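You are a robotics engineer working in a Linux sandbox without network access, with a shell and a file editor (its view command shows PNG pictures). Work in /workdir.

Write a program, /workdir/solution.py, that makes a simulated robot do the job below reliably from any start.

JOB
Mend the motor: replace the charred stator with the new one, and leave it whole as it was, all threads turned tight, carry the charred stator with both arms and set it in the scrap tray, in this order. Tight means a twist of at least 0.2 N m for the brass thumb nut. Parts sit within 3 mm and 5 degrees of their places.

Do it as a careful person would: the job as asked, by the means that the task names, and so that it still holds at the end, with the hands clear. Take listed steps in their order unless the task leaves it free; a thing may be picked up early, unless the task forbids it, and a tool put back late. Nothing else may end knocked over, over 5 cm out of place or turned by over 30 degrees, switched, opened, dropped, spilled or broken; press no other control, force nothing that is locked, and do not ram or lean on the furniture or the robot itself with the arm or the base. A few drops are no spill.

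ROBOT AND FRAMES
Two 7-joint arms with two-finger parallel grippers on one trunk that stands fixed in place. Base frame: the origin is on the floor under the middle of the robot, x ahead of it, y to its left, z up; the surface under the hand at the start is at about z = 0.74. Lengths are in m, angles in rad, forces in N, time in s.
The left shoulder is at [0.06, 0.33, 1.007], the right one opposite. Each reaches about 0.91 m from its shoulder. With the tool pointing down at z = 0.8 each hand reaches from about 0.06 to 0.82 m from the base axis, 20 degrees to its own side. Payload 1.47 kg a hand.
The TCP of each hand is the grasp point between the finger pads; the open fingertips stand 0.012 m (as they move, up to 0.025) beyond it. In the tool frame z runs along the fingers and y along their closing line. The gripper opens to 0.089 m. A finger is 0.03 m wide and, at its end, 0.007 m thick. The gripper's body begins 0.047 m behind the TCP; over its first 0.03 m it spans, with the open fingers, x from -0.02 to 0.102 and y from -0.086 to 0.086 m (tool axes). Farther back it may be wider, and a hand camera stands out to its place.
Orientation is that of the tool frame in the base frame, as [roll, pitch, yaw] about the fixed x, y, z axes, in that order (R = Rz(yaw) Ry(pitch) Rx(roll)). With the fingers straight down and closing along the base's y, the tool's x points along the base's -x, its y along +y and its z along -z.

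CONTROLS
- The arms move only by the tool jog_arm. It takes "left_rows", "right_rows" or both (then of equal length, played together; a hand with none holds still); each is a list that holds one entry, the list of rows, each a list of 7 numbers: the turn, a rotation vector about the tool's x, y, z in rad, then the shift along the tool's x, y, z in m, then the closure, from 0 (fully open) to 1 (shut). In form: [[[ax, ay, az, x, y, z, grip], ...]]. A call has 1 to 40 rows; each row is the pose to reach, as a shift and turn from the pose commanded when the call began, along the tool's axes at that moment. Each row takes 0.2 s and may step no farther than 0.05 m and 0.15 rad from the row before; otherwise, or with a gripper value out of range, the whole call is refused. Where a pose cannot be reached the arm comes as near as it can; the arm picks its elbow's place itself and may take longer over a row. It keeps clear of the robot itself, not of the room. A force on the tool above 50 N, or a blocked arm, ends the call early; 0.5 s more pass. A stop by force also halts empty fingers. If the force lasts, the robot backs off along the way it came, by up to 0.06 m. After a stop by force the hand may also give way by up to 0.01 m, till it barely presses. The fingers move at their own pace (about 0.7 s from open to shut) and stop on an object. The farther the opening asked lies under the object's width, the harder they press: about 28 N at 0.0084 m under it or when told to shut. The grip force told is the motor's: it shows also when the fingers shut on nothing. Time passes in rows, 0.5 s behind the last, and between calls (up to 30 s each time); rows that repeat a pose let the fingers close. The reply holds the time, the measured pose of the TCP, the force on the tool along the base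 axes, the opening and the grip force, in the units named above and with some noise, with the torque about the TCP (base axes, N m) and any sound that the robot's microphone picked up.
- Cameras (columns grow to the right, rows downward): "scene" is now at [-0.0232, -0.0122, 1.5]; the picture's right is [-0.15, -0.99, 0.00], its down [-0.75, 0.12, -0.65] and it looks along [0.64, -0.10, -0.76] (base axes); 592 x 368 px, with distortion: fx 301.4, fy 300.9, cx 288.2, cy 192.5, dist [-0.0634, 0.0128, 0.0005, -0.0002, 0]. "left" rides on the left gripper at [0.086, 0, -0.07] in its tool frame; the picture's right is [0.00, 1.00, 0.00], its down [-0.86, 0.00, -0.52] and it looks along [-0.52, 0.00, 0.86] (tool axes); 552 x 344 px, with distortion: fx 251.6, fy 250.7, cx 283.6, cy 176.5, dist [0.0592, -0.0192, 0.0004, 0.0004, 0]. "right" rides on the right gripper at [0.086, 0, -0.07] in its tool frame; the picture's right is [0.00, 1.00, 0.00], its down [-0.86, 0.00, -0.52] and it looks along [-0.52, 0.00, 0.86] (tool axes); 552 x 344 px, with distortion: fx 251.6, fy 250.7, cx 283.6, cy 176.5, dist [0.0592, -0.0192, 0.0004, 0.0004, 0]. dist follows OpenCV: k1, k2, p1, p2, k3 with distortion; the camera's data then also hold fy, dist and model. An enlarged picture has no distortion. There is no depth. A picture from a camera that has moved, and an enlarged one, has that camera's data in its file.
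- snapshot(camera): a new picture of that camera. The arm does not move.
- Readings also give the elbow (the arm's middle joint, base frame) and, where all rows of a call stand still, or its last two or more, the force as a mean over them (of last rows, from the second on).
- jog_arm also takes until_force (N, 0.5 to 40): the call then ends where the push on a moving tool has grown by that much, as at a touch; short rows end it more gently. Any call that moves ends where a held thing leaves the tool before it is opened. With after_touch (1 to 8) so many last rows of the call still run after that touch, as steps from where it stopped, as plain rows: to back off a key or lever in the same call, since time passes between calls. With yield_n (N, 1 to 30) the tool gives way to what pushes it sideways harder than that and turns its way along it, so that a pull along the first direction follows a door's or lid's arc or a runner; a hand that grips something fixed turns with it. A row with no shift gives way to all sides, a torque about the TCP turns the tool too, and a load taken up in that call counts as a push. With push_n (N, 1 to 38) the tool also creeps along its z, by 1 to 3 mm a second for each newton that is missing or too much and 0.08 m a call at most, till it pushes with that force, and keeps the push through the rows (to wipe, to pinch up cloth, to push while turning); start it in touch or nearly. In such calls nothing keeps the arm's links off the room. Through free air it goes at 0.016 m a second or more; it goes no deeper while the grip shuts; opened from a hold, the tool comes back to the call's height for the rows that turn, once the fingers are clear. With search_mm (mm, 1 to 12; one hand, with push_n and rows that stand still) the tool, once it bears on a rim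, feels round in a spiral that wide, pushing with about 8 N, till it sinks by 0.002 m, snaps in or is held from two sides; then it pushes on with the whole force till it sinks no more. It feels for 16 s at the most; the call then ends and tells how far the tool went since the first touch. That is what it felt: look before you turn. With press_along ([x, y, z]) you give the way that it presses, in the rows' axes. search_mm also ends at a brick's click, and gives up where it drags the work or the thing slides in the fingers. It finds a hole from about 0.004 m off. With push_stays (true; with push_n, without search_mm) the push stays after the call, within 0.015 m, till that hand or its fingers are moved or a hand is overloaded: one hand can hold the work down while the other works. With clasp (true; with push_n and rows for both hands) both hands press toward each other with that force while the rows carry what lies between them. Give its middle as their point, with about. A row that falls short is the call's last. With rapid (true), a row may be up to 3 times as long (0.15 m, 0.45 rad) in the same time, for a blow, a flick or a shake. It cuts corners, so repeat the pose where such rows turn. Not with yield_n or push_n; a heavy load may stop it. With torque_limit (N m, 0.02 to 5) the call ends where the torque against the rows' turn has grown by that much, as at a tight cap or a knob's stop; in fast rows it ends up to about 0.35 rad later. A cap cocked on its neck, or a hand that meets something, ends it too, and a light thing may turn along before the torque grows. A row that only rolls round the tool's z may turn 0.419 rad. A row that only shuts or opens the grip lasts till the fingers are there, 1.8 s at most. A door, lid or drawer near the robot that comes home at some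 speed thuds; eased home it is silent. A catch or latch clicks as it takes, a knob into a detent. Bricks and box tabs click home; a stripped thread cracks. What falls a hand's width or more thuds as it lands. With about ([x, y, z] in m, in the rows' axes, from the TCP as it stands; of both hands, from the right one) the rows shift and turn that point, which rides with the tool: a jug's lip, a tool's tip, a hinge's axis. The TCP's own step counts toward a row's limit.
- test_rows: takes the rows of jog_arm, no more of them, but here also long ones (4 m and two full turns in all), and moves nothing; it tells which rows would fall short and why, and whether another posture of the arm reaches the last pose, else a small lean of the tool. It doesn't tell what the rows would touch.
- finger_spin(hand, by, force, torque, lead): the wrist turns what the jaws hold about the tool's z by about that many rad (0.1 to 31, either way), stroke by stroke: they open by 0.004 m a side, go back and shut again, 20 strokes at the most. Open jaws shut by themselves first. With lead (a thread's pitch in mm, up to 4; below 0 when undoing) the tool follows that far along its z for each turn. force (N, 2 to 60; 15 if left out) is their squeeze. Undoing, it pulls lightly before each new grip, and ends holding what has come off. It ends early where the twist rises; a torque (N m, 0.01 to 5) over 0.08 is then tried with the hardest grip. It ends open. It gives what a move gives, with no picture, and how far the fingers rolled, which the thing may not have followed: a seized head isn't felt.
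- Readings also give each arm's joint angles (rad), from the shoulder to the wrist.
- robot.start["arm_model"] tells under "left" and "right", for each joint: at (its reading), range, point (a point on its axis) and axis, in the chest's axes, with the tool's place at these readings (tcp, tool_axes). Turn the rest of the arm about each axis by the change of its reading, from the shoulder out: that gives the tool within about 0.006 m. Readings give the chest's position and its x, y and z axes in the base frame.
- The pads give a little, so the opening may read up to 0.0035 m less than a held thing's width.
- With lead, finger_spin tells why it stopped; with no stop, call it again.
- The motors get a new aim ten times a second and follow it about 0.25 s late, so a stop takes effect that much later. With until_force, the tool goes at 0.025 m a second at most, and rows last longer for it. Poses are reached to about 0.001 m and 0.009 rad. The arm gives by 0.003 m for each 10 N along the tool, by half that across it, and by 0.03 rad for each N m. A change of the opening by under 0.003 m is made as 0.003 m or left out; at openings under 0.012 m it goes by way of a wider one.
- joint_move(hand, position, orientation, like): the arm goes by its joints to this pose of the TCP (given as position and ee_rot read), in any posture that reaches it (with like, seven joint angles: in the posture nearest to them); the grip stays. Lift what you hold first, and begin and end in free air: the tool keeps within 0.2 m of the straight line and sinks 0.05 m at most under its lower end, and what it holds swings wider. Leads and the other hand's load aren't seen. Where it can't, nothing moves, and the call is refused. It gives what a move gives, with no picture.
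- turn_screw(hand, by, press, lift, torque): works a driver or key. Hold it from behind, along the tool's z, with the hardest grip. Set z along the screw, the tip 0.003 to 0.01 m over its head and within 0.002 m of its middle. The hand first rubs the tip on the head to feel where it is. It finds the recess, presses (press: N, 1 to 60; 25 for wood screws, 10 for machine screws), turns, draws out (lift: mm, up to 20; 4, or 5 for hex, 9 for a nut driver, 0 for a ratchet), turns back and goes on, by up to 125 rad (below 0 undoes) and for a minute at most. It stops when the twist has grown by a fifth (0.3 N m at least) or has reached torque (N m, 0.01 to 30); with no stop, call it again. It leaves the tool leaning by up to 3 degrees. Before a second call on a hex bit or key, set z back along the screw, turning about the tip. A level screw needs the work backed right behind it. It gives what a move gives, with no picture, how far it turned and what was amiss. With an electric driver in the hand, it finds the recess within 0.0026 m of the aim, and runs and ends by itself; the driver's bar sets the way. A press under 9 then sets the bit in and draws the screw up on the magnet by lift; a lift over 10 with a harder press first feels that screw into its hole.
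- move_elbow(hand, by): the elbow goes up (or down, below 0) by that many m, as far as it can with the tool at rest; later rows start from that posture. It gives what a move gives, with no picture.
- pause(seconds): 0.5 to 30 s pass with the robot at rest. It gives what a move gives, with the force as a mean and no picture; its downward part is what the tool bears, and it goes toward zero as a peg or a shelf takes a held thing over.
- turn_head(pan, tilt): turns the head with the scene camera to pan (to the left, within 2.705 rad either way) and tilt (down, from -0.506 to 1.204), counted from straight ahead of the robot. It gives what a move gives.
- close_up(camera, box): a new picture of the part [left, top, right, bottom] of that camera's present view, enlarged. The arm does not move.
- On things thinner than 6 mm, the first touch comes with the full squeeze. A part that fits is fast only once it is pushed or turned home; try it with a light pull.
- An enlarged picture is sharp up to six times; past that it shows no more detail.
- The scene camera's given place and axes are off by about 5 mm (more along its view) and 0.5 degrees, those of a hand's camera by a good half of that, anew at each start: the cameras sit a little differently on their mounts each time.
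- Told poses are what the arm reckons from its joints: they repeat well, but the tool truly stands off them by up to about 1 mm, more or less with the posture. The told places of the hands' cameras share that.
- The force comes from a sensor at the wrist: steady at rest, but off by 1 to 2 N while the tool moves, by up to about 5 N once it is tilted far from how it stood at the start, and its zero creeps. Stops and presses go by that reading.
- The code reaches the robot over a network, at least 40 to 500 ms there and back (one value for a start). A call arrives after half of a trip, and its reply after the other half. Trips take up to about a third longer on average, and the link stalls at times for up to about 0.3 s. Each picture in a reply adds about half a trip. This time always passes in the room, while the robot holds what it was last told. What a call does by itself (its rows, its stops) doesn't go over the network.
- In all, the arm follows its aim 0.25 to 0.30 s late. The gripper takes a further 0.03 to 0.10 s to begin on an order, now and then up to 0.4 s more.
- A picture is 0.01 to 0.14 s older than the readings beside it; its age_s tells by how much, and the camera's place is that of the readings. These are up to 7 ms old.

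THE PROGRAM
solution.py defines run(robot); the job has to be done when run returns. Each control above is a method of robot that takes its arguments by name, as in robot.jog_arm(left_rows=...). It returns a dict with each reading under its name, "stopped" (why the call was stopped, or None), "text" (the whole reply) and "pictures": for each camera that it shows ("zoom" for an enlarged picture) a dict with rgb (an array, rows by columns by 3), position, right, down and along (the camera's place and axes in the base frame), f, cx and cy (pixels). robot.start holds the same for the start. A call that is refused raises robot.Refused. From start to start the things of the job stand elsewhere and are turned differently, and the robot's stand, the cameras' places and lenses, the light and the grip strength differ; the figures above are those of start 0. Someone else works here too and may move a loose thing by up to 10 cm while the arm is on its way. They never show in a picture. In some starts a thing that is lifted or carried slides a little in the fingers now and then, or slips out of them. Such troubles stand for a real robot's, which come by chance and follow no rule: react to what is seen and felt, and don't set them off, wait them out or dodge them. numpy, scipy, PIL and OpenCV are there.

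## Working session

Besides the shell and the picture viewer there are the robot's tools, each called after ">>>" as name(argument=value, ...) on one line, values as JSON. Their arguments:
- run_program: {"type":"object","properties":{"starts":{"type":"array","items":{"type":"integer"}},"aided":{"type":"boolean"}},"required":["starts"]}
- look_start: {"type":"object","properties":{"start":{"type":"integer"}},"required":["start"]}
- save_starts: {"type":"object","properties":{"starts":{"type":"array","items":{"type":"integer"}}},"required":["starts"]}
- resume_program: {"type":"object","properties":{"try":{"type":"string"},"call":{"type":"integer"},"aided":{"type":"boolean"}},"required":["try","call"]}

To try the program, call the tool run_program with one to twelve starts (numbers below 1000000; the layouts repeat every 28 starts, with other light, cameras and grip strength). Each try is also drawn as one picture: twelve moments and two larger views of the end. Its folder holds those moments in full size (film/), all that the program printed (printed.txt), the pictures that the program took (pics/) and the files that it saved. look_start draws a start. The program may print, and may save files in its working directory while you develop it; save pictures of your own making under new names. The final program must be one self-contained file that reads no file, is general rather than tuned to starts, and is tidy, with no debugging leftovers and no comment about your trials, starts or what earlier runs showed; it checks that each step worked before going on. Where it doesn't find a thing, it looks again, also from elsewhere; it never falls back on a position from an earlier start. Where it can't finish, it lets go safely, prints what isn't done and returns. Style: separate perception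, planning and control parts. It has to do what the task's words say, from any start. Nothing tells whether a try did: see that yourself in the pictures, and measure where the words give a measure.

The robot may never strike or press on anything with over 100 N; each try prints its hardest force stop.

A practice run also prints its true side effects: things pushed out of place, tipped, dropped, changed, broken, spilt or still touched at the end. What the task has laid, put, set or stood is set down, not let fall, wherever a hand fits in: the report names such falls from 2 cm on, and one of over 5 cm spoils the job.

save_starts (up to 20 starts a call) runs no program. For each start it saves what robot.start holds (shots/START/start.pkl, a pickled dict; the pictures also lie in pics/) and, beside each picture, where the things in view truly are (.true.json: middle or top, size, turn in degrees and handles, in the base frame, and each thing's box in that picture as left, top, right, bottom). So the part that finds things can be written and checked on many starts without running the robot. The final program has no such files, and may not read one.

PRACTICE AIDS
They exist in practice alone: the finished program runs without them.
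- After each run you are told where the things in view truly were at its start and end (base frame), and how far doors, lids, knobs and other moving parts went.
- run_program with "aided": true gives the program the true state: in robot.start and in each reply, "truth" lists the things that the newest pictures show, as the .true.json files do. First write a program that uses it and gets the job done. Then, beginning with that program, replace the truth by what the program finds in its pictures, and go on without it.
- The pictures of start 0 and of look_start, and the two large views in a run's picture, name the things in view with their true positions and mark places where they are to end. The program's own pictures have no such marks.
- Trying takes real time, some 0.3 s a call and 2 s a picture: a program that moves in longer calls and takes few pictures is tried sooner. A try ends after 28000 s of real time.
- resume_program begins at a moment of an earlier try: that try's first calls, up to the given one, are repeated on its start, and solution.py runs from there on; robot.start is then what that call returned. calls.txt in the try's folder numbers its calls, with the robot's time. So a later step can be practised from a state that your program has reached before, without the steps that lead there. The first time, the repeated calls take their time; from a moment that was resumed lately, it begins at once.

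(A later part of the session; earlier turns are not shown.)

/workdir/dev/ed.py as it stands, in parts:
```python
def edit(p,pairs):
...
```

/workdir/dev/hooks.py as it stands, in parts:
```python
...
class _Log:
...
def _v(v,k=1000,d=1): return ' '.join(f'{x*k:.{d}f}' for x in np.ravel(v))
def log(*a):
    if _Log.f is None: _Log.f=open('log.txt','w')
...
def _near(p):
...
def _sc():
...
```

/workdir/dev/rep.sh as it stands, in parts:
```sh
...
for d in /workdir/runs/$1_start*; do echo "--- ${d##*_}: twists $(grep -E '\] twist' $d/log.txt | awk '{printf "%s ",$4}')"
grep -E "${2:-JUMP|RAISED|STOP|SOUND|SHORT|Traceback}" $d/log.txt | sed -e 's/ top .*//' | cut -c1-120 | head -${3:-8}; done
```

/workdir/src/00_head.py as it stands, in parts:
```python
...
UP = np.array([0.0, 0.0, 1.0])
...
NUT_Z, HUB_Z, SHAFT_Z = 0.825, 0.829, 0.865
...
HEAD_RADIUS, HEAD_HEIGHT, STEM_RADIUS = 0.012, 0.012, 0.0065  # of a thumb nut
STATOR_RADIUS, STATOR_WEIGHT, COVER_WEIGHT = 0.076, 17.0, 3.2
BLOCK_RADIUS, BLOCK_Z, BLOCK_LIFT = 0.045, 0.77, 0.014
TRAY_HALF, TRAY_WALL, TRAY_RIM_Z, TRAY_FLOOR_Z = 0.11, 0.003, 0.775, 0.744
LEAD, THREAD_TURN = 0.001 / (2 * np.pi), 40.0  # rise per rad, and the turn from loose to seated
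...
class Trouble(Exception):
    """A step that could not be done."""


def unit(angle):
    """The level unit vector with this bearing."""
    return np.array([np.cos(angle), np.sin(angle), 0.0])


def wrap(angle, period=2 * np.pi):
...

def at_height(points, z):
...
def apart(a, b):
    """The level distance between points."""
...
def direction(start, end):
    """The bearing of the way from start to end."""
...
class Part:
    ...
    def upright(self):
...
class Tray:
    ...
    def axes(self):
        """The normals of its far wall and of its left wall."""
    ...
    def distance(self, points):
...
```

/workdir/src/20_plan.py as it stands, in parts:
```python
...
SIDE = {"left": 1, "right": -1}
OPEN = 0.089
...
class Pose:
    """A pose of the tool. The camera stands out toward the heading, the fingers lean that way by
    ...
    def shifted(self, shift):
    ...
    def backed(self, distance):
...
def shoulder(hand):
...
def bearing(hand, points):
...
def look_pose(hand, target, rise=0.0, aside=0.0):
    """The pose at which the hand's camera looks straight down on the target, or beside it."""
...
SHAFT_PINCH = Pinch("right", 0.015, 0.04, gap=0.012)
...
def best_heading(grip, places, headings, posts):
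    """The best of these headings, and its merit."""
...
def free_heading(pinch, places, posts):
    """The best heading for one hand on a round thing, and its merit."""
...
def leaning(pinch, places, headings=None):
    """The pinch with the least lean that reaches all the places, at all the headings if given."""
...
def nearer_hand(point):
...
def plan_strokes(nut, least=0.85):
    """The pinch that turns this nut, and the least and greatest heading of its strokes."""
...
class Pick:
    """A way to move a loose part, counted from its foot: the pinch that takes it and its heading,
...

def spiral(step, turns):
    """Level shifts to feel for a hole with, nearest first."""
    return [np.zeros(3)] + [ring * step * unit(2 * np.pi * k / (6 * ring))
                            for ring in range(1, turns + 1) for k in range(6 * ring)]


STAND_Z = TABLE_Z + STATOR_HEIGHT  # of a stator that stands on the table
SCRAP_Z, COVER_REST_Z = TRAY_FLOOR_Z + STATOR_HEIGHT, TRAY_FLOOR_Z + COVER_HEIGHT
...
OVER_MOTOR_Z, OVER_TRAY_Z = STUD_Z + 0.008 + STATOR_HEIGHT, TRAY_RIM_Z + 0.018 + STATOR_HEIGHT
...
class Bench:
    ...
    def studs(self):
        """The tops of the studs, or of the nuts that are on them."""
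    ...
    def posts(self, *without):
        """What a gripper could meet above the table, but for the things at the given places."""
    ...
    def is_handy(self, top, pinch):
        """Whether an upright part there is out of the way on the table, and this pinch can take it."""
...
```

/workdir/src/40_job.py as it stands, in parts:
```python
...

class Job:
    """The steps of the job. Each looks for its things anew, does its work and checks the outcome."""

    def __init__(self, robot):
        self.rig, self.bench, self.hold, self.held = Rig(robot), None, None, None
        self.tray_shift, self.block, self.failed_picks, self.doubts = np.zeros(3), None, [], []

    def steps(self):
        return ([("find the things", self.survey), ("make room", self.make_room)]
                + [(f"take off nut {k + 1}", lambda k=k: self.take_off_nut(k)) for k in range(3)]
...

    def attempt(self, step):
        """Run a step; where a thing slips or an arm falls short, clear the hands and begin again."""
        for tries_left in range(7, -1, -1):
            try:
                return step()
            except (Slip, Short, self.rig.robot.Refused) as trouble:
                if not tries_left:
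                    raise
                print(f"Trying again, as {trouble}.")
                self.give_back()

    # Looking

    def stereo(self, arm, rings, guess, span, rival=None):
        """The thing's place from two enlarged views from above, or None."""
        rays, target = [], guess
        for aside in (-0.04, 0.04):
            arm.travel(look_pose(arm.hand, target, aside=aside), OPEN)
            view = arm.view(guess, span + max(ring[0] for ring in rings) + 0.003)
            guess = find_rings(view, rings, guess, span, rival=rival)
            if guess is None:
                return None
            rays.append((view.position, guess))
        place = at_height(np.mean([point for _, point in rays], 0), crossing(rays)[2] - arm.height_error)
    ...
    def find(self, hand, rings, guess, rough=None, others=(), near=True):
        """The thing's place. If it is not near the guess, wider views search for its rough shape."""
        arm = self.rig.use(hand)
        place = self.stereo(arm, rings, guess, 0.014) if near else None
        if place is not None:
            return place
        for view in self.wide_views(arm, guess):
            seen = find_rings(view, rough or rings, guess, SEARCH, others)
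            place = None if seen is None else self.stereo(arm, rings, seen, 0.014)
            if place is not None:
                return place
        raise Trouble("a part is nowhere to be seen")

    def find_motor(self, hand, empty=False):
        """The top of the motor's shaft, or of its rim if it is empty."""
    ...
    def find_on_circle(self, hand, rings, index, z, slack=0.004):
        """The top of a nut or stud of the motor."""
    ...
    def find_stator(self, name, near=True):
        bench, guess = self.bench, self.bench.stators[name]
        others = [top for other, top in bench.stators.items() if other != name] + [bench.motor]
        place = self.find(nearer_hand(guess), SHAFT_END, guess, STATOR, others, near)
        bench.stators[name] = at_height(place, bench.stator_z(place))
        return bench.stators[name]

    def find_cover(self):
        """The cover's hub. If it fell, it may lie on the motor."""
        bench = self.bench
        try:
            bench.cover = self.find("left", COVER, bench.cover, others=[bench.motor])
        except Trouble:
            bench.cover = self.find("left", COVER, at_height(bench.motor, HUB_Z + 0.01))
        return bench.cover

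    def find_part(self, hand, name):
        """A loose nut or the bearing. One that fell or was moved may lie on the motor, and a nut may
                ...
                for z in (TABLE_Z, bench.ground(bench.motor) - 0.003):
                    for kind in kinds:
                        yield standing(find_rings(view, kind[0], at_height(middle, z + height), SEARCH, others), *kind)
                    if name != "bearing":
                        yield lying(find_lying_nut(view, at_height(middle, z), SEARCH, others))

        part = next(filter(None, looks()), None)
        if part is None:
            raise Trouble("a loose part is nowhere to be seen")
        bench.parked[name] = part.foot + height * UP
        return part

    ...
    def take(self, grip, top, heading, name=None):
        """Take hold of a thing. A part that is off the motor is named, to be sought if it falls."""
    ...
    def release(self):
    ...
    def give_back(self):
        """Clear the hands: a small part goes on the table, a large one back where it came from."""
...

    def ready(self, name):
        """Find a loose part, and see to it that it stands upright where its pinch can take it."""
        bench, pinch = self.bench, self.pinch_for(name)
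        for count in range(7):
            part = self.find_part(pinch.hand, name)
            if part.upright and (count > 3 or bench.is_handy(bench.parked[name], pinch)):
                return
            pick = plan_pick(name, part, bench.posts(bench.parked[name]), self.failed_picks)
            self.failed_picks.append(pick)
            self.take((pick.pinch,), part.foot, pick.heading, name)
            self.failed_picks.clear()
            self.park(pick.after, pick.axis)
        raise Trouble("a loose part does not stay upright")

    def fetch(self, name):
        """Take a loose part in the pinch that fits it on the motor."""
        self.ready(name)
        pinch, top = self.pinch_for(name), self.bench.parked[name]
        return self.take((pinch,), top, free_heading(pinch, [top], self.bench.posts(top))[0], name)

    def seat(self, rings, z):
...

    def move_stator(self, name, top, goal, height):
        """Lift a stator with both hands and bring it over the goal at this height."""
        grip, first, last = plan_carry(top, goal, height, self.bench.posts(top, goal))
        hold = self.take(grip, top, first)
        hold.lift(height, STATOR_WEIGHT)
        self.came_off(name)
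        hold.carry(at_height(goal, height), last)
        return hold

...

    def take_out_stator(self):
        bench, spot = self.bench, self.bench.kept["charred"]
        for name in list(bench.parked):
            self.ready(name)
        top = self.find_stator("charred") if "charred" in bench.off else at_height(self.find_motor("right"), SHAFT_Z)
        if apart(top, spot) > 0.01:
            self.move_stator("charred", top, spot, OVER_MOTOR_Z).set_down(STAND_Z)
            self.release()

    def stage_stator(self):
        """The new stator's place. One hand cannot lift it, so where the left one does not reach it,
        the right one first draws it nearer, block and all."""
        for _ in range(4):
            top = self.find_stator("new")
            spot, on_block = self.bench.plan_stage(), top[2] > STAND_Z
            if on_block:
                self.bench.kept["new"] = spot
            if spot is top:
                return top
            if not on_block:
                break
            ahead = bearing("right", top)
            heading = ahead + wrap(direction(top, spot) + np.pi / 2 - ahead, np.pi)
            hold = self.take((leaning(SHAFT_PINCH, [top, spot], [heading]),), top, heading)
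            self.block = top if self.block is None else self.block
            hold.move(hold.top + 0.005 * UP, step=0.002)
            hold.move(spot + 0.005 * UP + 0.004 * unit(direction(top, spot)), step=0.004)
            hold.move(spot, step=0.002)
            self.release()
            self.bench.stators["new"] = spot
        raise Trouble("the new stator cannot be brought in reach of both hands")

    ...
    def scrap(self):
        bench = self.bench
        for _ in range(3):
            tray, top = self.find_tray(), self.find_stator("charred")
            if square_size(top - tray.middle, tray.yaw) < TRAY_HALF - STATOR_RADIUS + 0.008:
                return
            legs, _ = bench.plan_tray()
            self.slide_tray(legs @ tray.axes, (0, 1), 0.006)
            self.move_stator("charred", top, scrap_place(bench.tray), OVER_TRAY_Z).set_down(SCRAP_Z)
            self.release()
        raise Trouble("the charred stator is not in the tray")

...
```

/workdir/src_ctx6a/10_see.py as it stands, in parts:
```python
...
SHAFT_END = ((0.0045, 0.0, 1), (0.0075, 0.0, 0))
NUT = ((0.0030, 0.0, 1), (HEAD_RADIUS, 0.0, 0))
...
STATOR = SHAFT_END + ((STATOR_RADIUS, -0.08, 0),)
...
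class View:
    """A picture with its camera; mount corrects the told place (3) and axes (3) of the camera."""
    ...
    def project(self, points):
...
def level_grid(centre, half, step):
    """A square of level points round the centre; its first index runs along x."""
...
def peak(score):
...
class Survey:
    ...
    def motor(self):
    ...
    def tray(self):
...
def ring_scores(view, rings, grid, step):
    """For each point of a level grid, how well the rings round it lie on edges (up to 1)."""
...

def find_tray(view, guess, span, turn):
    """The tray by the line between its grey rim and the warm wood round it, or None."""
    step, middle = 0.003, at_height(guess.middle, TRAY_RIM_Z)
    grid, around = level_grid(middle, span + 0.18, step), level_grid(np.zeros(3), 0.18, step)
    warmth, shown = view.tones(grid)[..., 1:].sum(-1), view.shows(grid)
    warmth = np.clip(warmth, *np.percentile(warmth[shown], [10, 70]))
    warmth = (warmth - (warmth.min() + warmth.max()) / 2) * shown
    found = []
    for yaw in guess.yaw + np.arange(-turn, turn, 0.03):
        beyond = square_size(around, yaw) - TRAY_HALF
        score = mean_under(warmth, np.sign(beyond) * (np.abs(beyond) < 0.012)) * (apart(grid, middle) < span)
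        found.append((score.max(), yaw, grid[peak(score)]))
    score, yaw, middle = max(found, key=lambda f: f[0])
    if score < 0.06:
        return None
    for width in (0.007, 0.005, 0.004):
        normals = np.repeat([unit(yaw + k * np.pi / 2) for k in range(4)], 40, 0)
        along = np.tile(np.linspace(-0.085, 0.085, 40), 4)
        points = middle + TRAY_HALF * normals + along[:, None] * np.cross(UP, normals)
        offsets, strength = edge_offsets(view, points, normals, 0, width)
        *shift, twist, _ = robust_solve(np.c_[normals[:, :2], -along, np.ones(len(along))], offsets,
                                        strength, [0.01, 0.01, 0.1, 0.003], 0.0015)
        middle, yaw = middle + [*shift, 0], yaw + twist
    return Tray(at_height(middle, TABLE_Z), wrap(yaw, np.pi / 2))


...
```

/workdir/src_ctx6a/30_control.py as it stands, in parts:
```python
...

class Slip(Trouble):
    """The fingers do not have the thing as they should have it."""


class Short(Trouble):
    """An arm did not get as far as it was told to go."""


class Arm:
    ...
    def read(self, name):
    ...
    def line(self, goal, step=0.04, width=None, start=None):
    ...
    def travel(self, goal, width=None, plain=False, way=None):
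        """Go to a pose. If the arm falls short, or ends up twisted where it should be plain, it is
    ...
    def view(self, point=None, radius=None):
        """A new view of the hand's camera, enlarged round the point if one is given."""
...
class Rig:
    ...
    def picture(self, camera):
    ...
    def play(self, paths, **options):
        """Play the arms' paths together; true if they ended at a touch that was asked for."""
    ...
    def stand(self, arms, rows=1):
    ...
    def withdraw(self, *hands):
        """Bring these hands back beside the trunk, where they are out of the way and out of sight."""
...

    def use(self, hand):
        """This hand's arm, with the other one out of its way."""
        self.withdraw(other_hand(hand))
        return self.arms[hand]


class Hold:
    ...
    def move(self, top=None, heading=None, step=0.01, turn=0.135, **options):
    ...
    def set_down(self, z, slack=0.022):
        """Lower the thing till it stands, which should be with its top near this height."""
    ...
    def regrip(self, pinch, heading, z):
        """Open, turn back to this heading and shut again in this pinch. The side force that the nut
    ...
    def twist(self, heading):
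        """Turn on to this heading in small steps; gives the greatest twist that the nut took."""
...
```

```bash
cd /workdir && python3 - <<'E'
exec(open('dev/ed.py').read())
edit('src/00_head.py',[('''    """A step that could not be done."""
''','''    """A step that could not be done."""


class Mishap(Trouble):
    """A step that went wrong, but is worth beginning again."""
'''),
("STATOR_RADIUS, STATOR_WEIGHT, COVER_WEIGHT = 0.076, 17.0, 3.2\n","STATOR_RADIUS, STATOR_WEIGHT, COVER_WEIGHT = 0.076, 17.0, 3.2\nSTATOR_LEAN = 0.25  # of a stator that rests on its stub and its rim\n")])
edit('src/10_see.py',[('''def find_tray(view, guess, span, turn):''','''def find_lean(view, top):
    """The bearing toward which the stator with this top leans, or None if it stands upright."""
    grid = level_grid(top, 0.04, 0.002)
    middle = grid[peak(ring_scores(view, STATOR[-1:], grid, 0.002))]
    return direction(middle, top) if apart(middle, top) > 0.012 else None


def find_tray(view, guess, span, turn):''')])
edit('src/30_control.py',[("class Slip(Trouble):","class Slip(Mishap):"),("class Short(Trouble):","class Short(Mishap):"),
('''    def use(self, hand):''','''    def handiest(self, point):
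        """The hand to look at a point with; one that is out already is worth a longer reach."""
        return min(SIDE, key=lambda hand: apart(shoulder(hand), point) + 0.15 * self.arms[hand].resting)

    def use(self, hand):''')])
edit('src/40_job.py',[
(('''    def attempt(self, step):''','''    # Looking'''),'''    def attempt(self, step):
        """Run a step. After a mishap, clear the hands, see what has moved and begin again."""
        for count in range(TRIES):
            try:
                self.look_round(thoroughly=count > 0)
                return step()
            except (Mishap, self.rig.robot.Refused) as mishap:
                if count == TRIES - 1:
                    raise
                print(f"Trying again, as {mishap}.")
                self.give_back()

    def look_round(self, thoroughly):
        """See to it that the waiting stator is on its spot, and find the loose parts anew."""
        bench = self.bench
        if bench is None:
            return
        if "charred" in bench.stators and bench.tray.distance(bench.stators["charred"]) > 0:
            self.take_out_stator()
        for name in list(bench.parked) * thoroughly:
            self.find_part(self.rig.handiest(bench.parked[name]), name)

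'''),
('''class Job:
''','''TRIES = 8


class Job:
'''),
('raise Trouble("a part is nowhere to be seen")','raise Mishap("a part is nowhere to be seen")'),
('raise Trouble("a loose part is nowhere to be seen")','raise Mishap("a loose part is nowhere to be seen")'),
('''        except Trouble:
            bench.cover''','''        except Mishap:
            bench.cover'''),
('''        place = self.find(nearer_hand(guess), SHAFT_END''','''        place = self.find(self.rig.handiest(guess), SHAFT_END'''),
('''            if part.upright and (count > 3 or bench.is_handy(bench.parked[name], pinch)):
''','''            if part.upright and len(self.failed_picks) < 2 and (count > 3 or bench.is_handy(bench.parked[name], pinch)):
'''),
('''            self.failed_picks.append(pick)
            self.take((pick.pinch,), part.foot, pick.heading, name)
            self.failed_picks.clear()
''','''            self.pick_up(name, pick, part.foot)
'''),
('''    def ready(self, name):''','''    def pick_up(self, name, pick, place):
        """Take a loose part, keeping a note of the ways that fail."""
        self.failed_picks.append(pick)
        self.take((pick.pinch,), place, pick.heading, name)
        self.failed_picks.clear()

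    def ready(self, name):'''),
('''        return self.take((pinch,), top, free_heading(pinch, [top], self.bench.posts(top))[0], name)
''','''        self.pick_up(name, Pick(pinch, free_heading(pinch, [top], self.bench.posts(top))[0], pinch, UP), top)
        return self.hold
'''),
('''    def move_stator(self, name''','''    def stand_stator(self, name):
        """The top of a stator that is out of the motor. One that was pushed may lean on its rim, and
        is stood up by its shaft."""
        bench = self.bench
        for _ in range(4):
            before, top = bench.stators[name], self.find_stator(name)
            if apart(before, top) < 0.008 or top[2] > SCRAP_Z:
                return top
            arm = self.rig.use(nearer_hand(top))
            arm.travel(look_pose(arm.hand, top), OPEN)
            lean = find_lean(arm.view(), top)
            if lean is None:
                return top
            pinch, heading, goal = plan_standing(arm.hand, top, lean, bench.posts(top))
            self.take((pinch,), top, heading).move(goal, step=0.002)
            self.release()
            bench.stators[name] = goal
        raise Trouble("the stator does not stand upright")

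    def move_stator(self, name'''),
(('''    def take_out_stator(self):''','''    def stage_stator('''),'''    def take_out_stator(self):
        bench, spot = self.bench, self.bench.kept["charred"]
        if "charred" in bench.off:
            top = self.stand_stator("charred")
        else:
            for name in list(bench.parked):
                self.ready(name)
            top = at_height(self.find_motor("right"), SHAFT_Z)
        if apart(top, spot) > 0.012 and bench.tray.distance(top) > 0:
            self.move_stator("charred", top, spot, OVER_MOTOR_Z).set_down(STAND_Z)
            self.release()

'''),
('''            top = self.find_stator("new")
''','''            top = self.stand_stator("new")
'''),
('''self.find_tray(), self.find_stator("charred")''','''self.find_tray(), self.stand_stator("charred")'''),
])
edit('src/20_plan.py',[('''def spiral(step, turns):''','''def plan_standing(hand, top, lean, posts):
    """The pinch and heading that let a leaning shaft swing between the pads, and where its top goes."""
    goal = top + 0.0015 * UP - 0.105 * np.sin(STATOR_LEAN) * unit(lean)
    ahead = bearing(hand, top)
    headings = [ahead + wrap(lean + half - ahead) for half in (0.0, np.pi)]
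    pinch = leaning(replace(SHAFT_PINCH, hand=hand, depth=0.028), [top, goal])
    return pinch, best_heading((pinch,), [top, goal], headings, posts)[0], goal


def spiral(step, turns):''')])
E
cat > dev/g4.py <<'E'
# tightening truth with weak grips; toppling a stator and standing it up
def _yaws(job,p):
    T=[t for t in _Log.truth if 'centre' in t]
    n=min([t for t in T if 'nut' in t['name']],key=lambda t:apart(t['centre'],p)); c=[t for t in T if 'cover' in t['name']]
    return f"yaw {n['yaw']} cover {c[0]['yaw'] if c else None}"
def ONLY(job,S):
    def tight(index):
        pinch,last,first=plan_strokes(job.bench.studs()[index]); middle=(first+last)/2
        p=job.find_on_circle(pinch.hand,NUT,index,NUT_Z,0.01); hold=job.take((pinch,),p,middle); arm=job.rig.arms[pinch.hand]
        Y=lambda s:(job.rig.stand([arm],1),log('Y',index,f'lean {pinch.lean:.2f}',s,_yaws(job,p),'g',arm.read('grip_force')))
        def rapid(n,turn=0.41):
            for _ in range(n):
                hold.regrip(pinch,min(first,middle+.85),NUT_Z); hold.move(at_height(hold.top,NUT_Z),max(last,middle-.85),turn=turn,rapid=True)
        def slow():
            hold.regrip(pinch,middle+.5,NUT_Z); return hold.twist(middle-.5)
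        if index==2 and not pinch.lean:
            for tq in (0.4,0.4,1.5):
                r=job.rig.robot.finger_spin(hand=pinch.hand,by=3,torque=tq,force=60,lead=1.0); job.rig.reply=r
                log('spin',r['text'].split('\n')[-1][:150],[ (k,v) for k,v in r.items() if 'twist' in k or 'roll' in k or 'spin' in k or k=='stopped']); log('Y',index,'spin',tq,_yaws(job,p))
            arm.command=(arm.position,arm.axes); arm.aim=Pose(arm.position,np.arctan2(arm.axes[0,1],-arm.axes[1,1])); job.hold=None; arm.width=0.04
            job.rig.play({arm:arm.line(arm.aim.backed(.06),.012,.04)}); return
        Y(f'slow {slow():.3f}'); Y(f'slow {slow():.3f}'); rapid(2); Y('rapid2'); rapid(4); Y('rapid6'); Y(f'slow {slow():.3f}')
        if not pinch.lean:
            try: rapid(3,0.85); Y('fast.85'); rapid(3,1.2); Y('fast1.2')
            except job.rig.robot.Refused as e: log('Y refused',e)
        job.release()
    def topple():
        b=job.bench; rng=np.random.default_rng(int(b.motor[0]*1e7)); spot=b.kept['charred']
        job.move_stator('new',job.stage_stator(),spot,OVER_MOTOR_Z).set_down(STAND_Z); job.release()
        b.stators['charred']=b.stators.pop('new'); b.off.add('charred')
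        for k in range(3):
            top=job.find_stator('charred'); arm=job.rig.use('left'); a=rng.uniform(-2.2,2.2); h=bearing('left',top)+wrap(a-bearing('left',top),np.pi)
            s=Pose(at_height(top-.035*unit(a),(.845,.845,.80)[k]+.025),h); arm.travel(s,0.0); job.rig.play({arm:arm.line(s.shifted((.035,.045,.06)[k]*unit(a)),.004)})
            job.rig.play({arm:arm.line(arm.aim.backed(.08),.02)})
            log('TOPPLED',k,f'{a:.2f}'); job.attempt(lambda:None); job.find_stator('charred'); log('RIGHTED',_v(b.stators['charred']),_near(b.stators['charred']))
    return [S[0],S[1]]+[(f'tight {k}',lambda k=k:tight(k)) for k in (0,1,2)]+[('topple',topple)]
_fl=find_lean
def find_lean(view,top):
    o=_fl(view,top); log('LEAN',o,_near(top),_sc()); return o
E
./mk.sh dev/g4.py
```

```text
2174 solution.py
```

>>> run_program(starts=[33,7,12,29], aided=true)

```text
start 33: the program ran to its end; ended at 730 s after 499 calls; force stops 0; side effects: none; picture: runs/034_start33/film.png
truly, at the start (base frame, m): new stator middle [0.556, -0.325, 0.814], turned -100.0 degrees; maroon top cover middle [0.655, -0.08, 0.811], turned -90.0 degrees; brass thumb nut middle [0.743, -0.08, 0.811], turned -90.0 degrees; brass thumb nut middle [0.611, -0.004, 0.811], turned -90.0 degrees; brass thumb nut middle [0.611, -0.156, 0.811], turned -90.0 degrees; charred stator middle [0.655, -0.08, 0.805], turned -90.0 degrees; scrap top [0.739, 0.293, 0.744], turned -104.0 degrees; round stator block middle [0.556, -0.325, 0.755], turned -100.0 degrees; maroon motor housing middle [0.655, -0.08, 0.775], turned -90.0 degrees; scrap tray middle [0.739, 0.293, 0.757], turned -104.0 degrees
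truly, at the end (base frame, m): new stator middle [0.501, 0.136, 0.8], turned -125.0 degrees; maroon top cover middle [0.655, -0.079, 0.811], turned -90.0 degrees; brass thumb nut middle [0.742, -0.08, 0.811], turned -111.0 degrees; brass thumb nut middle [0.611, -0.004, 0.811], turned -114.0 degrees; brass thumb nut middle [0.611, -0.155, 0.811], turned -113.0 degrees; charred stator middle [0.655, -0.08, 0.805], turned -90.0 degrees; scrap top [0.652, 0.314, 0.744], turned -104.0 degrees; scrap tray middle [0.652, 0.314, 0.757], turned -104.0 degrees; maroon motor housing middle [0.655, -0.079, 0.775], turned -90.0 degrees; round stator block middle [0.556, -0.325, 0.755], turned -100.0 degrees
The motor is mended and the charred stator is in the scrap tray.

start 7: the program ran to its end; ended at 793 s after 523 calls; force stops 0; side effects: none; picture: runs/034_start7/film.png
truly, at the start (base frame, m): new stator middle [0.648, -0.247, 0.814], turned -73.0 degrees; maroon top cover middle [0.705, -0.03, 0.811], turned -90.0 degrees; brass thumb nut middle [0.793, -0.03, 0.811], turned -90.0 degrees; brass thumb nut middle [0.661, 0.046, 0.811], turned -90.0 degrees; brass thumb nut middle [0.661, -0.106, 0.811], turned -90.0 degrees; charred stator middle [0.705, -0.03, 0.805], turned -90.0 degrees; scrap top [0.734, 0.317, 0.744], turned -103.0 degrees; round stator block middle [0.648, -0.247, 0.755], turned -73.0 degrees; maroon motor housing middle [0.705, -0.03, 0.775], turned -90.0 degrees
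truly, at the end (base frame, m): new stator middle [0.548, 0.102, 0.8], turned -102.0 degrees; maroon top cover middle [0.705, -0.03, 0.811], turned -93.0 degrees; brass thumb nut middle [0.793, -0.035, 0.811], turned -119.0 degrees; brass thumb nut middle [0.665, 0.048, 0.811], turned -117.0 degrees; brass thumb nut middle [0.658, -0.104, 0.811], turned -116.0 degrees; charred stator middle [0.705, -0.03, 0.805], turned -93.0 degrees; scrap top [0.677, 0.289, 0.744], turned -103.0 degrees; scrap tray middle [0.677, 0.289, 0.757], turned -103.0 degrees; maroon motor housing middle [0.705, -0.03, 0.775], turned -93.0 degrees; round stator block middle [0.648, -0.247, 0.755], turned -73.0 degrees
The motor is mended and the charred stator is in the scrap tray.

start 12: the program ran to its end; ended at 801 s after 498 calls; force stops 0; side effects: none; picture: runs/034_start12/film.png
truly, at the start (base frame, m): new stator middle [0.548, -0.226, 0.814], turned -65.0 degrees; maroon top cover middle [0.605, 0.02, 0.811], turned -90.0 degrees; brass thumb nut middle [0.692, 0.02, 0.811], turned -90.0 degrees; brass thumb nut middle [0.561, 0.096, 0.811], turned -90.0 degrees; brass thumb nut middle [0.561, -0.056, 0.811], turned -90.0 degrees; charred stator middle [0.605, 0.02, 0.805], turned -90.0 degrees; scrap top [0.611, 0.408, 0.744], turned -117.0 degrees; round stator block middle [0.548, -0.226, 0.755], turned -65.0 degrees; maroon motor housing middle [0.605, 0.02, 0.775], turned -90.0 degrees; scrap tray middle [0.611, 0.408, 0.757], turned -117.0 degrees
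truly, at the end (base frame, m): new stator middle [0.446, 0.195, 0.8], turned -68.0 degrees; maroon top cover middle [0.605, 0.021, 0.811], turned -91.0 degrees; brass thumb nut middle [0.692, 0.02, 0.811], turned -118.0 degrees; brass thumb nut middle [0.562, 0.097, 0.811], turned -120.0 degrees; brass thumb nut middle [0.56, -0.055, 0.811], turned -120.0 degrees; charred stator middle [0.605, 0.021, 0.805], turned -91.0 degrees; scrap top [0.589, 0.363, 0.744], turned -117.0 degrees; scrap tray middle [0.589, 0.363, 0.757], turned -117.0 degrees; maroon motor housing middle [0.605, 0.021, 0.775], turned -91.0 degrees; round stator block middle [0.548, -0.226, 0.755], turned -65.0 degrees
The motor is mended and the charred stator is in the scrap tray.

start 29: the program ran to its end; ended at 735 s after 505 calls; force stops 0; side effects: none; picture: runs/034_start29/film.png
truly, at the start (base frame, m): new stator middle [0.542, -0.268, 0.814], turned -114.0 degrees; maroon top cover middle [0.655, -0.03, 0.811], turned -90.0 degrees; brass thumb nut middle [0.743, -0.03, 0.811], turned -90.0 degrees; brass thumb nut middle [0.611, 0.046, 0.811], turned -90.0 degrees; brass thumb nut middle [0.611, -0.106, 0.811], turned -90.0 degrees; charred stator middle [0.655, -0.03, 0.805], turned -90.0 degrees; scrap top [0.684, 0.278, 0.744], turned -121.0 degrees; round stator block middle [0.542, -0.268, 0.755], turned -114.0 degrees; maroon motor housing middle [0.655, -0.03, 0.775], turned -90.0 degrees
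truly, at the end (base frame, m): new stator middle [0.497, 0.141, 0.8], turned -115.0 degrees; maroon top cover middle [0.654, -0.03, 0.811], turned -91.0 degrees; brass thumb nut middle [0.741, -0.031, 0.811], turned -115.0 degrees; brass thumb nut middle [0.611, 0.047, 0.811], turned -119.0 degrees; brass thumb nut middle [0.609, -0.105, 0.811], turned -118.0 degrees; charred stator middle [0.654, -0.03, 0.805], turned -91.0 degrees; scrap top [0.688, 0.283, 0.744], turned -122.0 degrees; scrap tray middle [0.688, 0.283, 0.757], turned -122.0 degrees; maroon motor housing middle [0.654, -0.03, 0.775], turned -91.0 degrees; round stator block middle [0.541, -0.268, 0.755], turned -114.0 degrees
The motor is mended and the charred stator is in the scrap tray.
```

```bash
cd /workdir; for s in 33 7 12 29; do echo "--- $s"; grep -E "\] Y " runs/034_start$s/log.txt | sed -e 's/^[^Y]*Y //; s/ g .*//; s/lean //; s/yaw //; s/cover //; s/\.0//g' | tr '\n' '|'; echo; done; grep -h "\] spin" runs/034_start33/log.txt | cut -c1-250; for s in 33 7 12 29; do echo "--- $s"; grep -E "TOPPLED|LEAN|RIGHTED|RAISED|SOUND|STOP|JUMP new" runs/034_start$s/log.txt | cut -c1-125 | tail -n +2; done
```

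```text
--- 33
0 0.20 slow 0.255 -90 -90|0 0.20 slow 0.212 -90 -90|0 0.20 rapid2 -90 -90|0 0.20 rapid6 -90 -90|0 0.20 slow 0.250 -90 -90|1 00 slow 0.270 -90 -90|1 00 slow 0.235 -90 -90|1 00 rapid2 -90 -90|1 00 rapid6 -90 -90|1 00 slow 0.250 -90 -90|refused row 1 steps farther than a row can; nothing moved|2 spin 0.4 -90 -90|2 spin 0.4 -90 -90|2 spin 1.5 -90 -90|
--- 7
0 0.65 slow 0.219 -90 -90|0 0.65 slow 0.239 -90 -90|0 0.65 rapid2 -90 -90|0 0.65 rapid6 -90 -90|0 0.65 slow 0.251 -90 -90|1 00 slow 0.270 -93 -93|1 00 slow 0.240 -93 -93|1 00 rapid2 -93 -93|1 00 rapid6 -93 -93|1 00 slow 0.270 -93 -93|refused row 1 steps farther than a row can; nothing moved|2 spin 0.4 -93 -93|2 spin 0.4 -93 -93|2 spin 1.5 -93 -93|
--- 12
0 05 slow 0.340 -90 -90|0 05 slow 0.330 -90 -90|0 05 rapid2 -90 -90|0 05 rapid6 -90 -90|0 05 slow 0.335 -90 -90|1 00 slow 0.385 -90 -90|1 00 slow 0.315 -90 -90|1 00 rapid2 -90 -90|1 00 rapid6 -90 -90|1 00 slow 0.340 -90 -90|refused row 1 steps farther than a row can; nothing moved|2 spin 0.4 -90 -90|2 spin 0.4 -90 -90|2 spin 1.5 -90 -90|
--- 29
0 0.35 slow 0.326 -90 -90|0 0.35 slow 0.262 -90 -90|0 0.35 rapid2 -90 -90|0 0.35 rapid6 -90 -90|0 0.35 slow 0.286 -90 -90|1 00 slow 0.311 -90 -90|1 00 slow 0.320 -90 -90|1 00 rapid2 -90 -90|1 00 rapid6 -90 -90|1 00 slow 0.295 -90 -90|refused row 1 steps farther than a row can; nothing moved|2 spin 0.4 -91 -91|2 spin 0.4 -91 -91|2 spin 1.5 -91 -91|
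[292 t368] spin strokes: 2 [('stopped', None), ('fingers rolled', 3.002)]
[293 t394] spin strokes: 3 [('stopped', None), ('fingers rolled', 3.002)]
[294 t419] spin strokes: 3 [('stopped', None), ('fingers rolled', 3.002)]
--- 33
[316 t466] JUMP new stator 504 112 877 -> 501 135 876 tilt 1
[350 t507] JUMP new stator 501 136 801 -> 496 149 800 tilt 14
[351 t511] TOPPLED 0 2.01
[361 t521] LEAN 1.9655874464946586 ~new stato d -6.1 13.8 z0.8 yaw -125.0 tilt 14 ?0.72
[379 t552] RIGHTED 501.1 134.9 860.0 ~new stato d 0.1 -0.1 z0.8 yaw -124.0 tilt 0
[386 t563] TOPPLED 1 2.11
[396 t573] LEAN 1.8692952583810762 ~new stato d -4.7 14.6 z0.8 yaw -124.0 tilt 15 ?0.70
[415 t604] RIGHTED 499.9 137.5 860.0 ~new stato d -0.1 0.5 z0.8 yaw -124.0 tilt 0
[421 t612] JUMP new stator 501 135 800 -> 515 96 800 tilt 15
[422 t617] TOPPLED 2 -1.28
[432 t628] LEAN -1.272297395208717 ~new stato d 4.5 -14.8 z0.8 yaw -125.0 tilt 15 ?0.73
[440 t640] JUMP new stator 515 96 800 -> 510 111 800 tilt 1
[498 t729] RIGHTED 500.9 136.2 860.0 ~new stato d -0.1 0.2 z0.8 yaw -125.0 tilt 0
--- 7
[374 t566] JUMP new stator 550 100 800 -> 556 113 800 tilt 14
[375 t570] TOPPLED 0 1.24
[385 t582] LEAN 1.14416883366802 ~new stato d 3.4 13.2 z0.8 yaw -100.0 tilt 14 ?0.70
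[405 t612] RIGHTED 547.7 98.6 860.0 ~new stato d -1.3 -0.4 z0.8 yaw -103.0 tilt 0
[411 t620] JUMP new stator 556 113 800 -> 550 115 800 tilt 14
[412 t625] TOPPLED 1 1.40
[422 t636] LEAN 1.5707963267948966 ~new stato d -1.6 14.2 z0.8 yaw -103.0 tilt 14 ?0.70
[440 t666] RIGHTED 547.7 100.3 860.0 ~new stato d -1.3 -0.7 z0.8 yaw -103.0 tilt 0
[446 t674] JUMP new stator 550 100 800 -> 554 58 800 tilt 15
[447 t678] JUMP new stator 554 58 800 -> 548 58 800 tilt 15
[447 t680] TOPPLED 2 -1.48
[457 t691] LEAN -1.7975951748487826 ~new stato d -5.3 -16.0 z0.8 yaw -103.0 tilt 15 ?0.70
[464 t702] JUMP new stator 548 58 800 -> 550 74 800 tilt 1
[522 t793] RIGHTED 545.9 102.1 860.0 ~new stato d -2.1 0.1 z0.8 yaw -102.0 tilt 0
--- 12
[350 t563] JUMP new stator 444 197 800 -> 448 182 800 tilt 14
[351 t567] TOPPLED 0 -1.38
[361 t580] LEAN -1.3439974787410105 ~new stato d 3.2 -14.4 z0.8 yaw -65.0 tilt 14 ?0.72
[380 t611] RIGHTED 443.7 197.3 860.0 ~new stato d -0.3 0.3 z0.8 yaw -65.0 tilt 0
[386 t620] JUMP new stator 444 197 800 -> 462 200 800 tilt 15
[387 t624] TOPPLED 1 0.25
[397 t636] LEAN 0.15264932839526515 ~new stato d 15.0 4.3 z0.8 yaw -65.0 tilt 15 ?0.74
[415 t665] RIGHTED 445.8 198.1 860.0 ~new stato d -0.2 1.1 z0.8 yaw -68.0 tilt 0
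[421 t673] JUMP new stator 462 200 800 -> 489 204 799 tilt 15
[422 t679] TOPPLED 2 0.14
[436 t696] LEAN 0.15264932839526515 ~new stato d 15.1 2.7 z0.799 yaw -69.0 tilt 15 ?0.74
[442 t706] JUMP new stator 462 200 800 -> 473 201 800 tilt 1
[497 t800] RIGHTED 445.5 195.7 860.0 ~new stato d -0.5 0.7 z0.8 yaw -68.0 tilt 0
--- 29
[346 t510] JUMP new stator 496 141 800 -> 504 153 800 tilt 14
[347 t514] TOPPLED 0 0.81
[357 t525] LEAN 0.9097531579442097 ~new stato d 8.2 14.0 z0.8 yaw -114.0 tilt 14 ?0.76
[377 t554] RIGHTED 494.2 141.9 860.0 ~new stato d -0.8 0.9 z0.8 yaw -116.0 tilt 0
[383 t561] JUMP new stator 504 153 800 -> 512 144 800 tilt 15
[384 t566] TOPPLED 1 0.19
[394 t576] LEAN 0.15264932839526515 ~new stato d 14.2 3.2 z0.8 yaw -115.0 tilt 15 ?0.76
[415 t604] RIGHTED 496.0 142.1 860.0 ~new stato d -1.0 1.1 z0.8 yaw -116.0 tilt 0
[421 t612] JUMP new stator 504 153 800 -> 523 175 800 tilt 14
[422 t617] TOPPLED 2 0.95
[436 t633] LEAN 1.10714871779409 ~new stato d 5.6 14.7 z0.8 yaw -115.0 tilt 15 ?0.75
[446 t647] JUMP new stator 504 153 800 -> 514 163 800 tilt 1
[504 t734] RIGHTED 495.6 142.0 860.0 ~new stato d -1.4 1.0 z0.8 yaw -115.0 tilt 0
```

```bash
cd /workdir && python3 - <<'E'
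import re,numpy as np
for s in (33,29,12,10):
    step=None; M={}
    for l in open(f'runs/033_start{s}/log.txt'):
        if '=====' in l: step=l.split('===== ')[1].strip()
        m=re.search(r'\] stroke .* M (\S+)',l)
        if m: M.setdefault(step,[]).append(float(m.group(1)))
    print(s,' | '.join(f"{k[:3]}{k[-1]} {np.median(v[1:7]):.3f}" for k,v in M.items()))
E
grep -E "\] stroke" runs/033_start33/log.txt | tail -14 | cut -c1-140
```

```text
33 tak1 0.005 | tak2 0.000 | tak3 -0.025 | fit1 -0.010 | fit2 -0.010 | fit3 -0.045
29 tak1 -0.005 | tak2 0.005 | tak3 0.005 | fit1 -0.025 | fit2 0.030 | fit3 -0.020
12 tak1 0.000 | tak2 -0.015 | tak3 -0.020 | fit1 0.005 | fit2 0.005 | fit3 0.000
10 tak1 0.050 | tak2 -0.005 | tak3 -0.035 | fit1 -0.020 | fit2 -0.005 | fit3 -0.020
[1201 t1858] stroke top 609.4 -156.0 825.3 h -2.10 F 0.2 0.1 -0.4 r: e 0.3 0.4 -0.3 F 0.4 0.1 -0.6 w 24.8 g 21 M 0.02
[1205 t1866] stroke top 609.4 -156.1 825.0 h -2.10 F -0.4 0.4 -0.3 r: e 0.1 0.3 0.0 F -0.3 0.4 -0.5 w 24.8 g 21 M -0.01
[1209 t1872] stroke top 609.4 -156.0 825.0 h -0.55 F -1.2 -0.3 0.0 r: e -0.1 0.3 -0.5 F -1.1 -0.3 -0.2 w 23.9 g 21 M 0.19
[1213 t1878] stroke top 609.2 -156.1 825.0 h -0.55 F -0.4 -0.3 0.4 r: e 0.1 0.4 -0.4 F -0.3 -0.3 0.2 w 23.9 g 21 M 0.13
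[1237 t1900] stroke top 609.1 -156.1 825.0 h -0.55 F -3.0 0.2 1.4 r: e -0.8 0.7 -0.8 F -2.9 0.2 1.2 w 23.9 g 20 M 0.17
[1241 t1905] stroke top 608.8 -156.0 825.0 h -0.55 F 0.1 -0.2 -0.3 r: e -0.4 0.5 -0.9 F 0.2 -0.2 -0.5 w 23.9 g 21 M 0.17
[1265 t1928] stroke top 608.8 -156.1 825.0 h -0.55 F -1.1 1.2 -0.2 r: e -0.7 0.5 -0.6 F -0.9 1.2 -0.4 w 23.6 g 21 M 0.06
[1269 t1933] stroke top 608.8 -156.1 825.0 h -0.55 F -1.2 -0.3 0.2 r: e 0.1 0.3 -0.5 F -1.1 -0.3 0.0 w 23.6 g 20 M 0.10
[1293 t1955] stroke top 608.6 -156.1 825.0 h -0.55 F -2.8 0.0 0.1 r: e -0.4 0.7 -0.6 F -2.6 0.0 -0.1 w 23.6 g 20 M 0.03
[1297 t1961] stroke top 608.4 -156.0 825.0 h -0.55 F 1.7 0.3 -0.3 r: e 0.5 -0.1 -0.7 F 1.8 0.3 -0.5 w 23.6 g 21 M -0.01
[1321 t1983] stroke top 608.5 -156.1 825.0 h -0.55 F 0.4 0.8 -0.2 r: e 0.2 0.3 -0.6 F 0.6 0.8 -0.4 w 23.9 g 22 M -0.03
[1325 t1988] stroke top 608.7 -155.9 825.0 h -0.55 F 0.1 0.3 0.1 r: e 0.1 0.0 -0.5 F 0.2 0.3 -0.1 w 23.9 g 21 M -0.04
[1349 t2010] stroke top 608.6 -156.0 825.0 h -0.55 F 0.2 0.5 -0.4 r: e 0.1 0.1 -0.5 F 0.4 0.5 -0.6 w 23.9 g 20 M -0.06
[1353 t2015] stroke top 608.5 -155.9 825.0 h -0.55 F 0.1 -0.3 -0.2 r: e 0.9 -0.5 -0.7 F 0.3 -0.3 -0.4 w 23.9 g 20 M -0.09
```

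```bash
cd /workdir && ls runs/033_start29/pics | grep png | tr '\n' ' ' | cut -c1-1500; cat start0/pics/000_scene.true.json 2>/dev/null | head -c 1200
```

```text
000_left.png 000_right.png 000_scene.png 003_scene.png 007_right.png 009_zoom.png 011_zoom.png 014_right.png 016_right.png 019_right.png 021_right.png 024_right.png 026_right.png 029_zoom.png 031_zoom.png 034_right.png 036_zoom.png 038_zoom.png 044_zoom.png 046_zoom.png 048_left.png 051_left.png 053_left.png 056_left.png 058_left.png 061_left.png 063_zoom.png 066_zoom.png 068_left.png 070_left.png 076_zoom.png 078_zoom.png 1039_left.png 1041_zoom.png 1043_zoom.png 1086_left.png 1088_zoom.png 1090_zoom.png 202_zoom.png 204_zoom.png 209_zoom.png 211_zoom.png 266_zoom.png 268_zoom.png 272_zoom.png 274_zoom.png 327_zoom.png 329_zoom.png 333_left.png 335_zoom.png 337_zoom.png 358_zoom.png 360_zoom.png 365_zoom.png 367_zoom.png 384_zoom.png 386_zoom.png 388_zoom.png 390_zoom.png 394_zoom.png 396_zoom.png 400_zoom.png 403_zoom.png 405_zoom.png 407_zoom.png 409_zoom.png 411_zoom.png 460_zoom.png 462_zoom.png 464_zoom.png 466_zoom.png 531_zoom.png 533_zoom.png 535_zoom.png 537_zoom.png 561_zoom.png 563_zoom.png 565_zoom.png 566_zoom.png 567_zoom.png 569_zoom.png 571_zoom.png 572_left.png 584_left.png 594_left.png 599_left.png 604_left.png 609_left.png 614_left.png 619_left.png 624_left.png 629_left.png 634_left.png 641_left.png 661_zoom.png 663_zoom.png 665_zoom.png 667_zoom.png 832_zoom.png 834_zoom.png 836_zoom.png 838_zoom.png 936_zoom.png 938_zoom.png 940_zoom.png 943_zoom.png 
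```

```bash
cd /workdir && cat > dev/g5.py <<'E'
def ONLY(job,S):
    def look():
        b=job.bench; r=job.rig.robot
        job.rig.withdraw(*SIDE); p=job.rig.picture('scene'); v=View(p)
        a=v.project(b.motor*[1,1,0]+[.128,.13,.74]); c=v.project(b.motor*[1,1,0]+[.32,-.33,1.01])
        r.close_up(camera='scene',box=[int(min(a[0],c[0]))-8,int(min(a[1],c[1]))-5,int(max(a[0],c[0]))+12,int(max(a[1],c[1]))+5])
    return [S[0],('look',look)]
E
ls pics shots/0/pics 2>/dev/null | head -30; python3 - <<'E'
import cv2,numpy as np
d='runs/033_start29/pics/'
ims=[cv2.resize(cv2.imread(d+f),(552,344)) for f in ('034_right.png','460_zoom.png','572_left.png','333_left.png')]
cv2.imwrite('/tmp/v.png',np.vstack([np.hstack(ims[:2]),np.hstack(ims[2:4])]))
E
```

```text
pics:
a.png
b.png
m0.png
m1.png
m2.png

shots/0/pics:
000_left.json
000_left.png
000_left.true.json
000_right.json
000_right.png
000_right.true.json
000_scene.json
000_scene.png
000_scene.true.json
```

View /tmp/v.png

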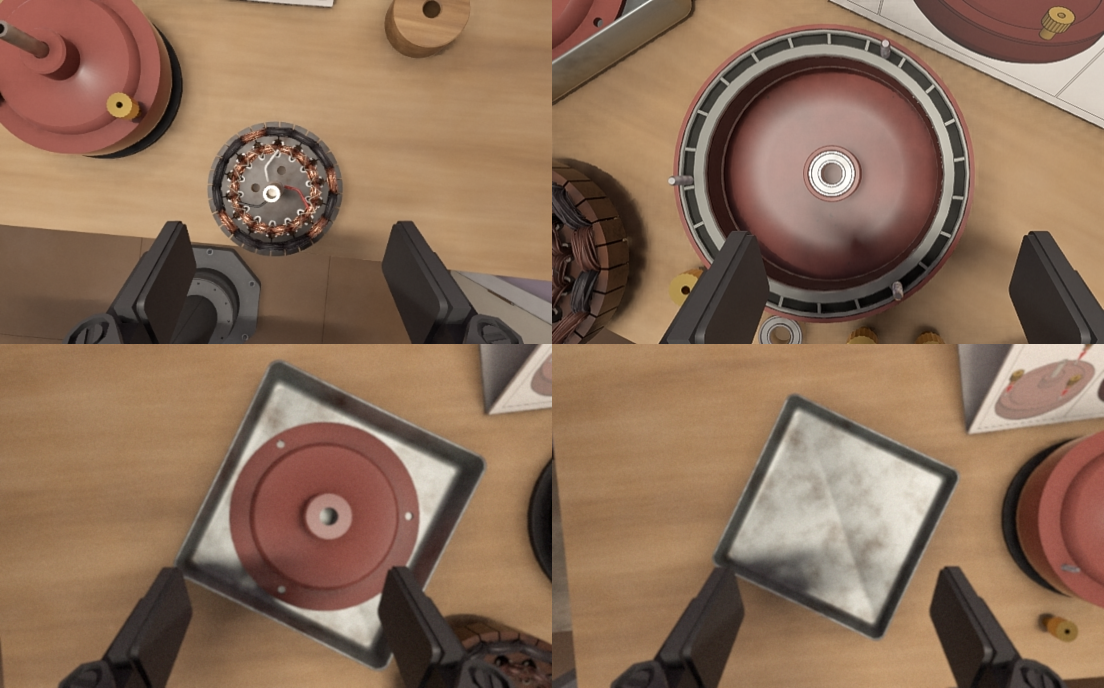

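```bash
cd /workdir && cat > dev/g5.py <<'E'
def ONLY(job,S):
    def leaflet():
        b=job.bench; r=job.rig.robot
        job.rig.withdraw(*SIDE); p=job.rig.picture('scene'); v=View(p)
        a=v.project(b.motor*[1,1,0]+[.128,.13,.74]); c=v.project(b.motor*[1,1,0]+[.32,-.33,1.01])
        r.close_up(camera='scene',box=[int(min(a[0],c[0]))-8,int(min(a[1],c[1]))-5,int(max(a[0],c[0]))+12,int(max(a[1],c[1]))+5])
    return [S[0],('look',leaflet)]
E
python3 - <<'E'
import cv2,numpy as np,glob,json
ims=[]
for f in sorted(glob.glob('runs/034_start29/pics/*_left.png'))[-3:-2]+['runs/033_start29/pics/034_right.png','runs/033_start33/pics/034_right.png']:
    im=cv2.imread(f); print(f)
    if im is not None: ims.append(cv2.resize(im[100:272,190:362],(400,400),interpolation=cv2.INTER_CUBIC))
z=[cv2.resize(cv2.imread('runs/033_start29/pics/'+f),(600,374)) for f in ('405_zoom.png','464_zoom.png')]
while len(ims)<3: ims.append(ims[0]*0)
cv2.imwrite('/tmp/v.png',np.vstack([np.hstack(ims),np.hstack(z)]))
E
ls runs/00[1-4]*/pics | head -40 | tr '\n' ' '
```

```text
runs/034_start29/pics/474_left.png
runs/033_start29/pics/034_right.png
runs/033_start33/pics/034_right.png
runs/003_start0/pics: 000_left.json 000_left.png 000_right.json 000_right.png 000_scene.json 000_scene.png 002_scene.json 002_scene.png 003_zoom.json 003_zoom.png 004_zoom.json 004_zoom.png 005_zoom.json 005_zoom.png 006_zoom.json 006_zoom.png 007_zoom.json 007_zoom.png 008_zoom.json 008_zoom.png 009_zoom.json 009_zoom.png 012_right.json 012_right.png 013_zoom.json 013_zoom.png 015_right.json 015_right.png 016_zoom.json 016_zoom.png 019_right.json 019_right.png 020_zoom.json 020_zoom.png  runs/004_start7/pics: 000_left.json 000_left.png 000_right.json [ WARN:0@0.028] global loadsave.cpp:275 findDecoder imread_('runs/033_start33/pics/034_right.png'):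 can't open/read file: check file path/integrity
```

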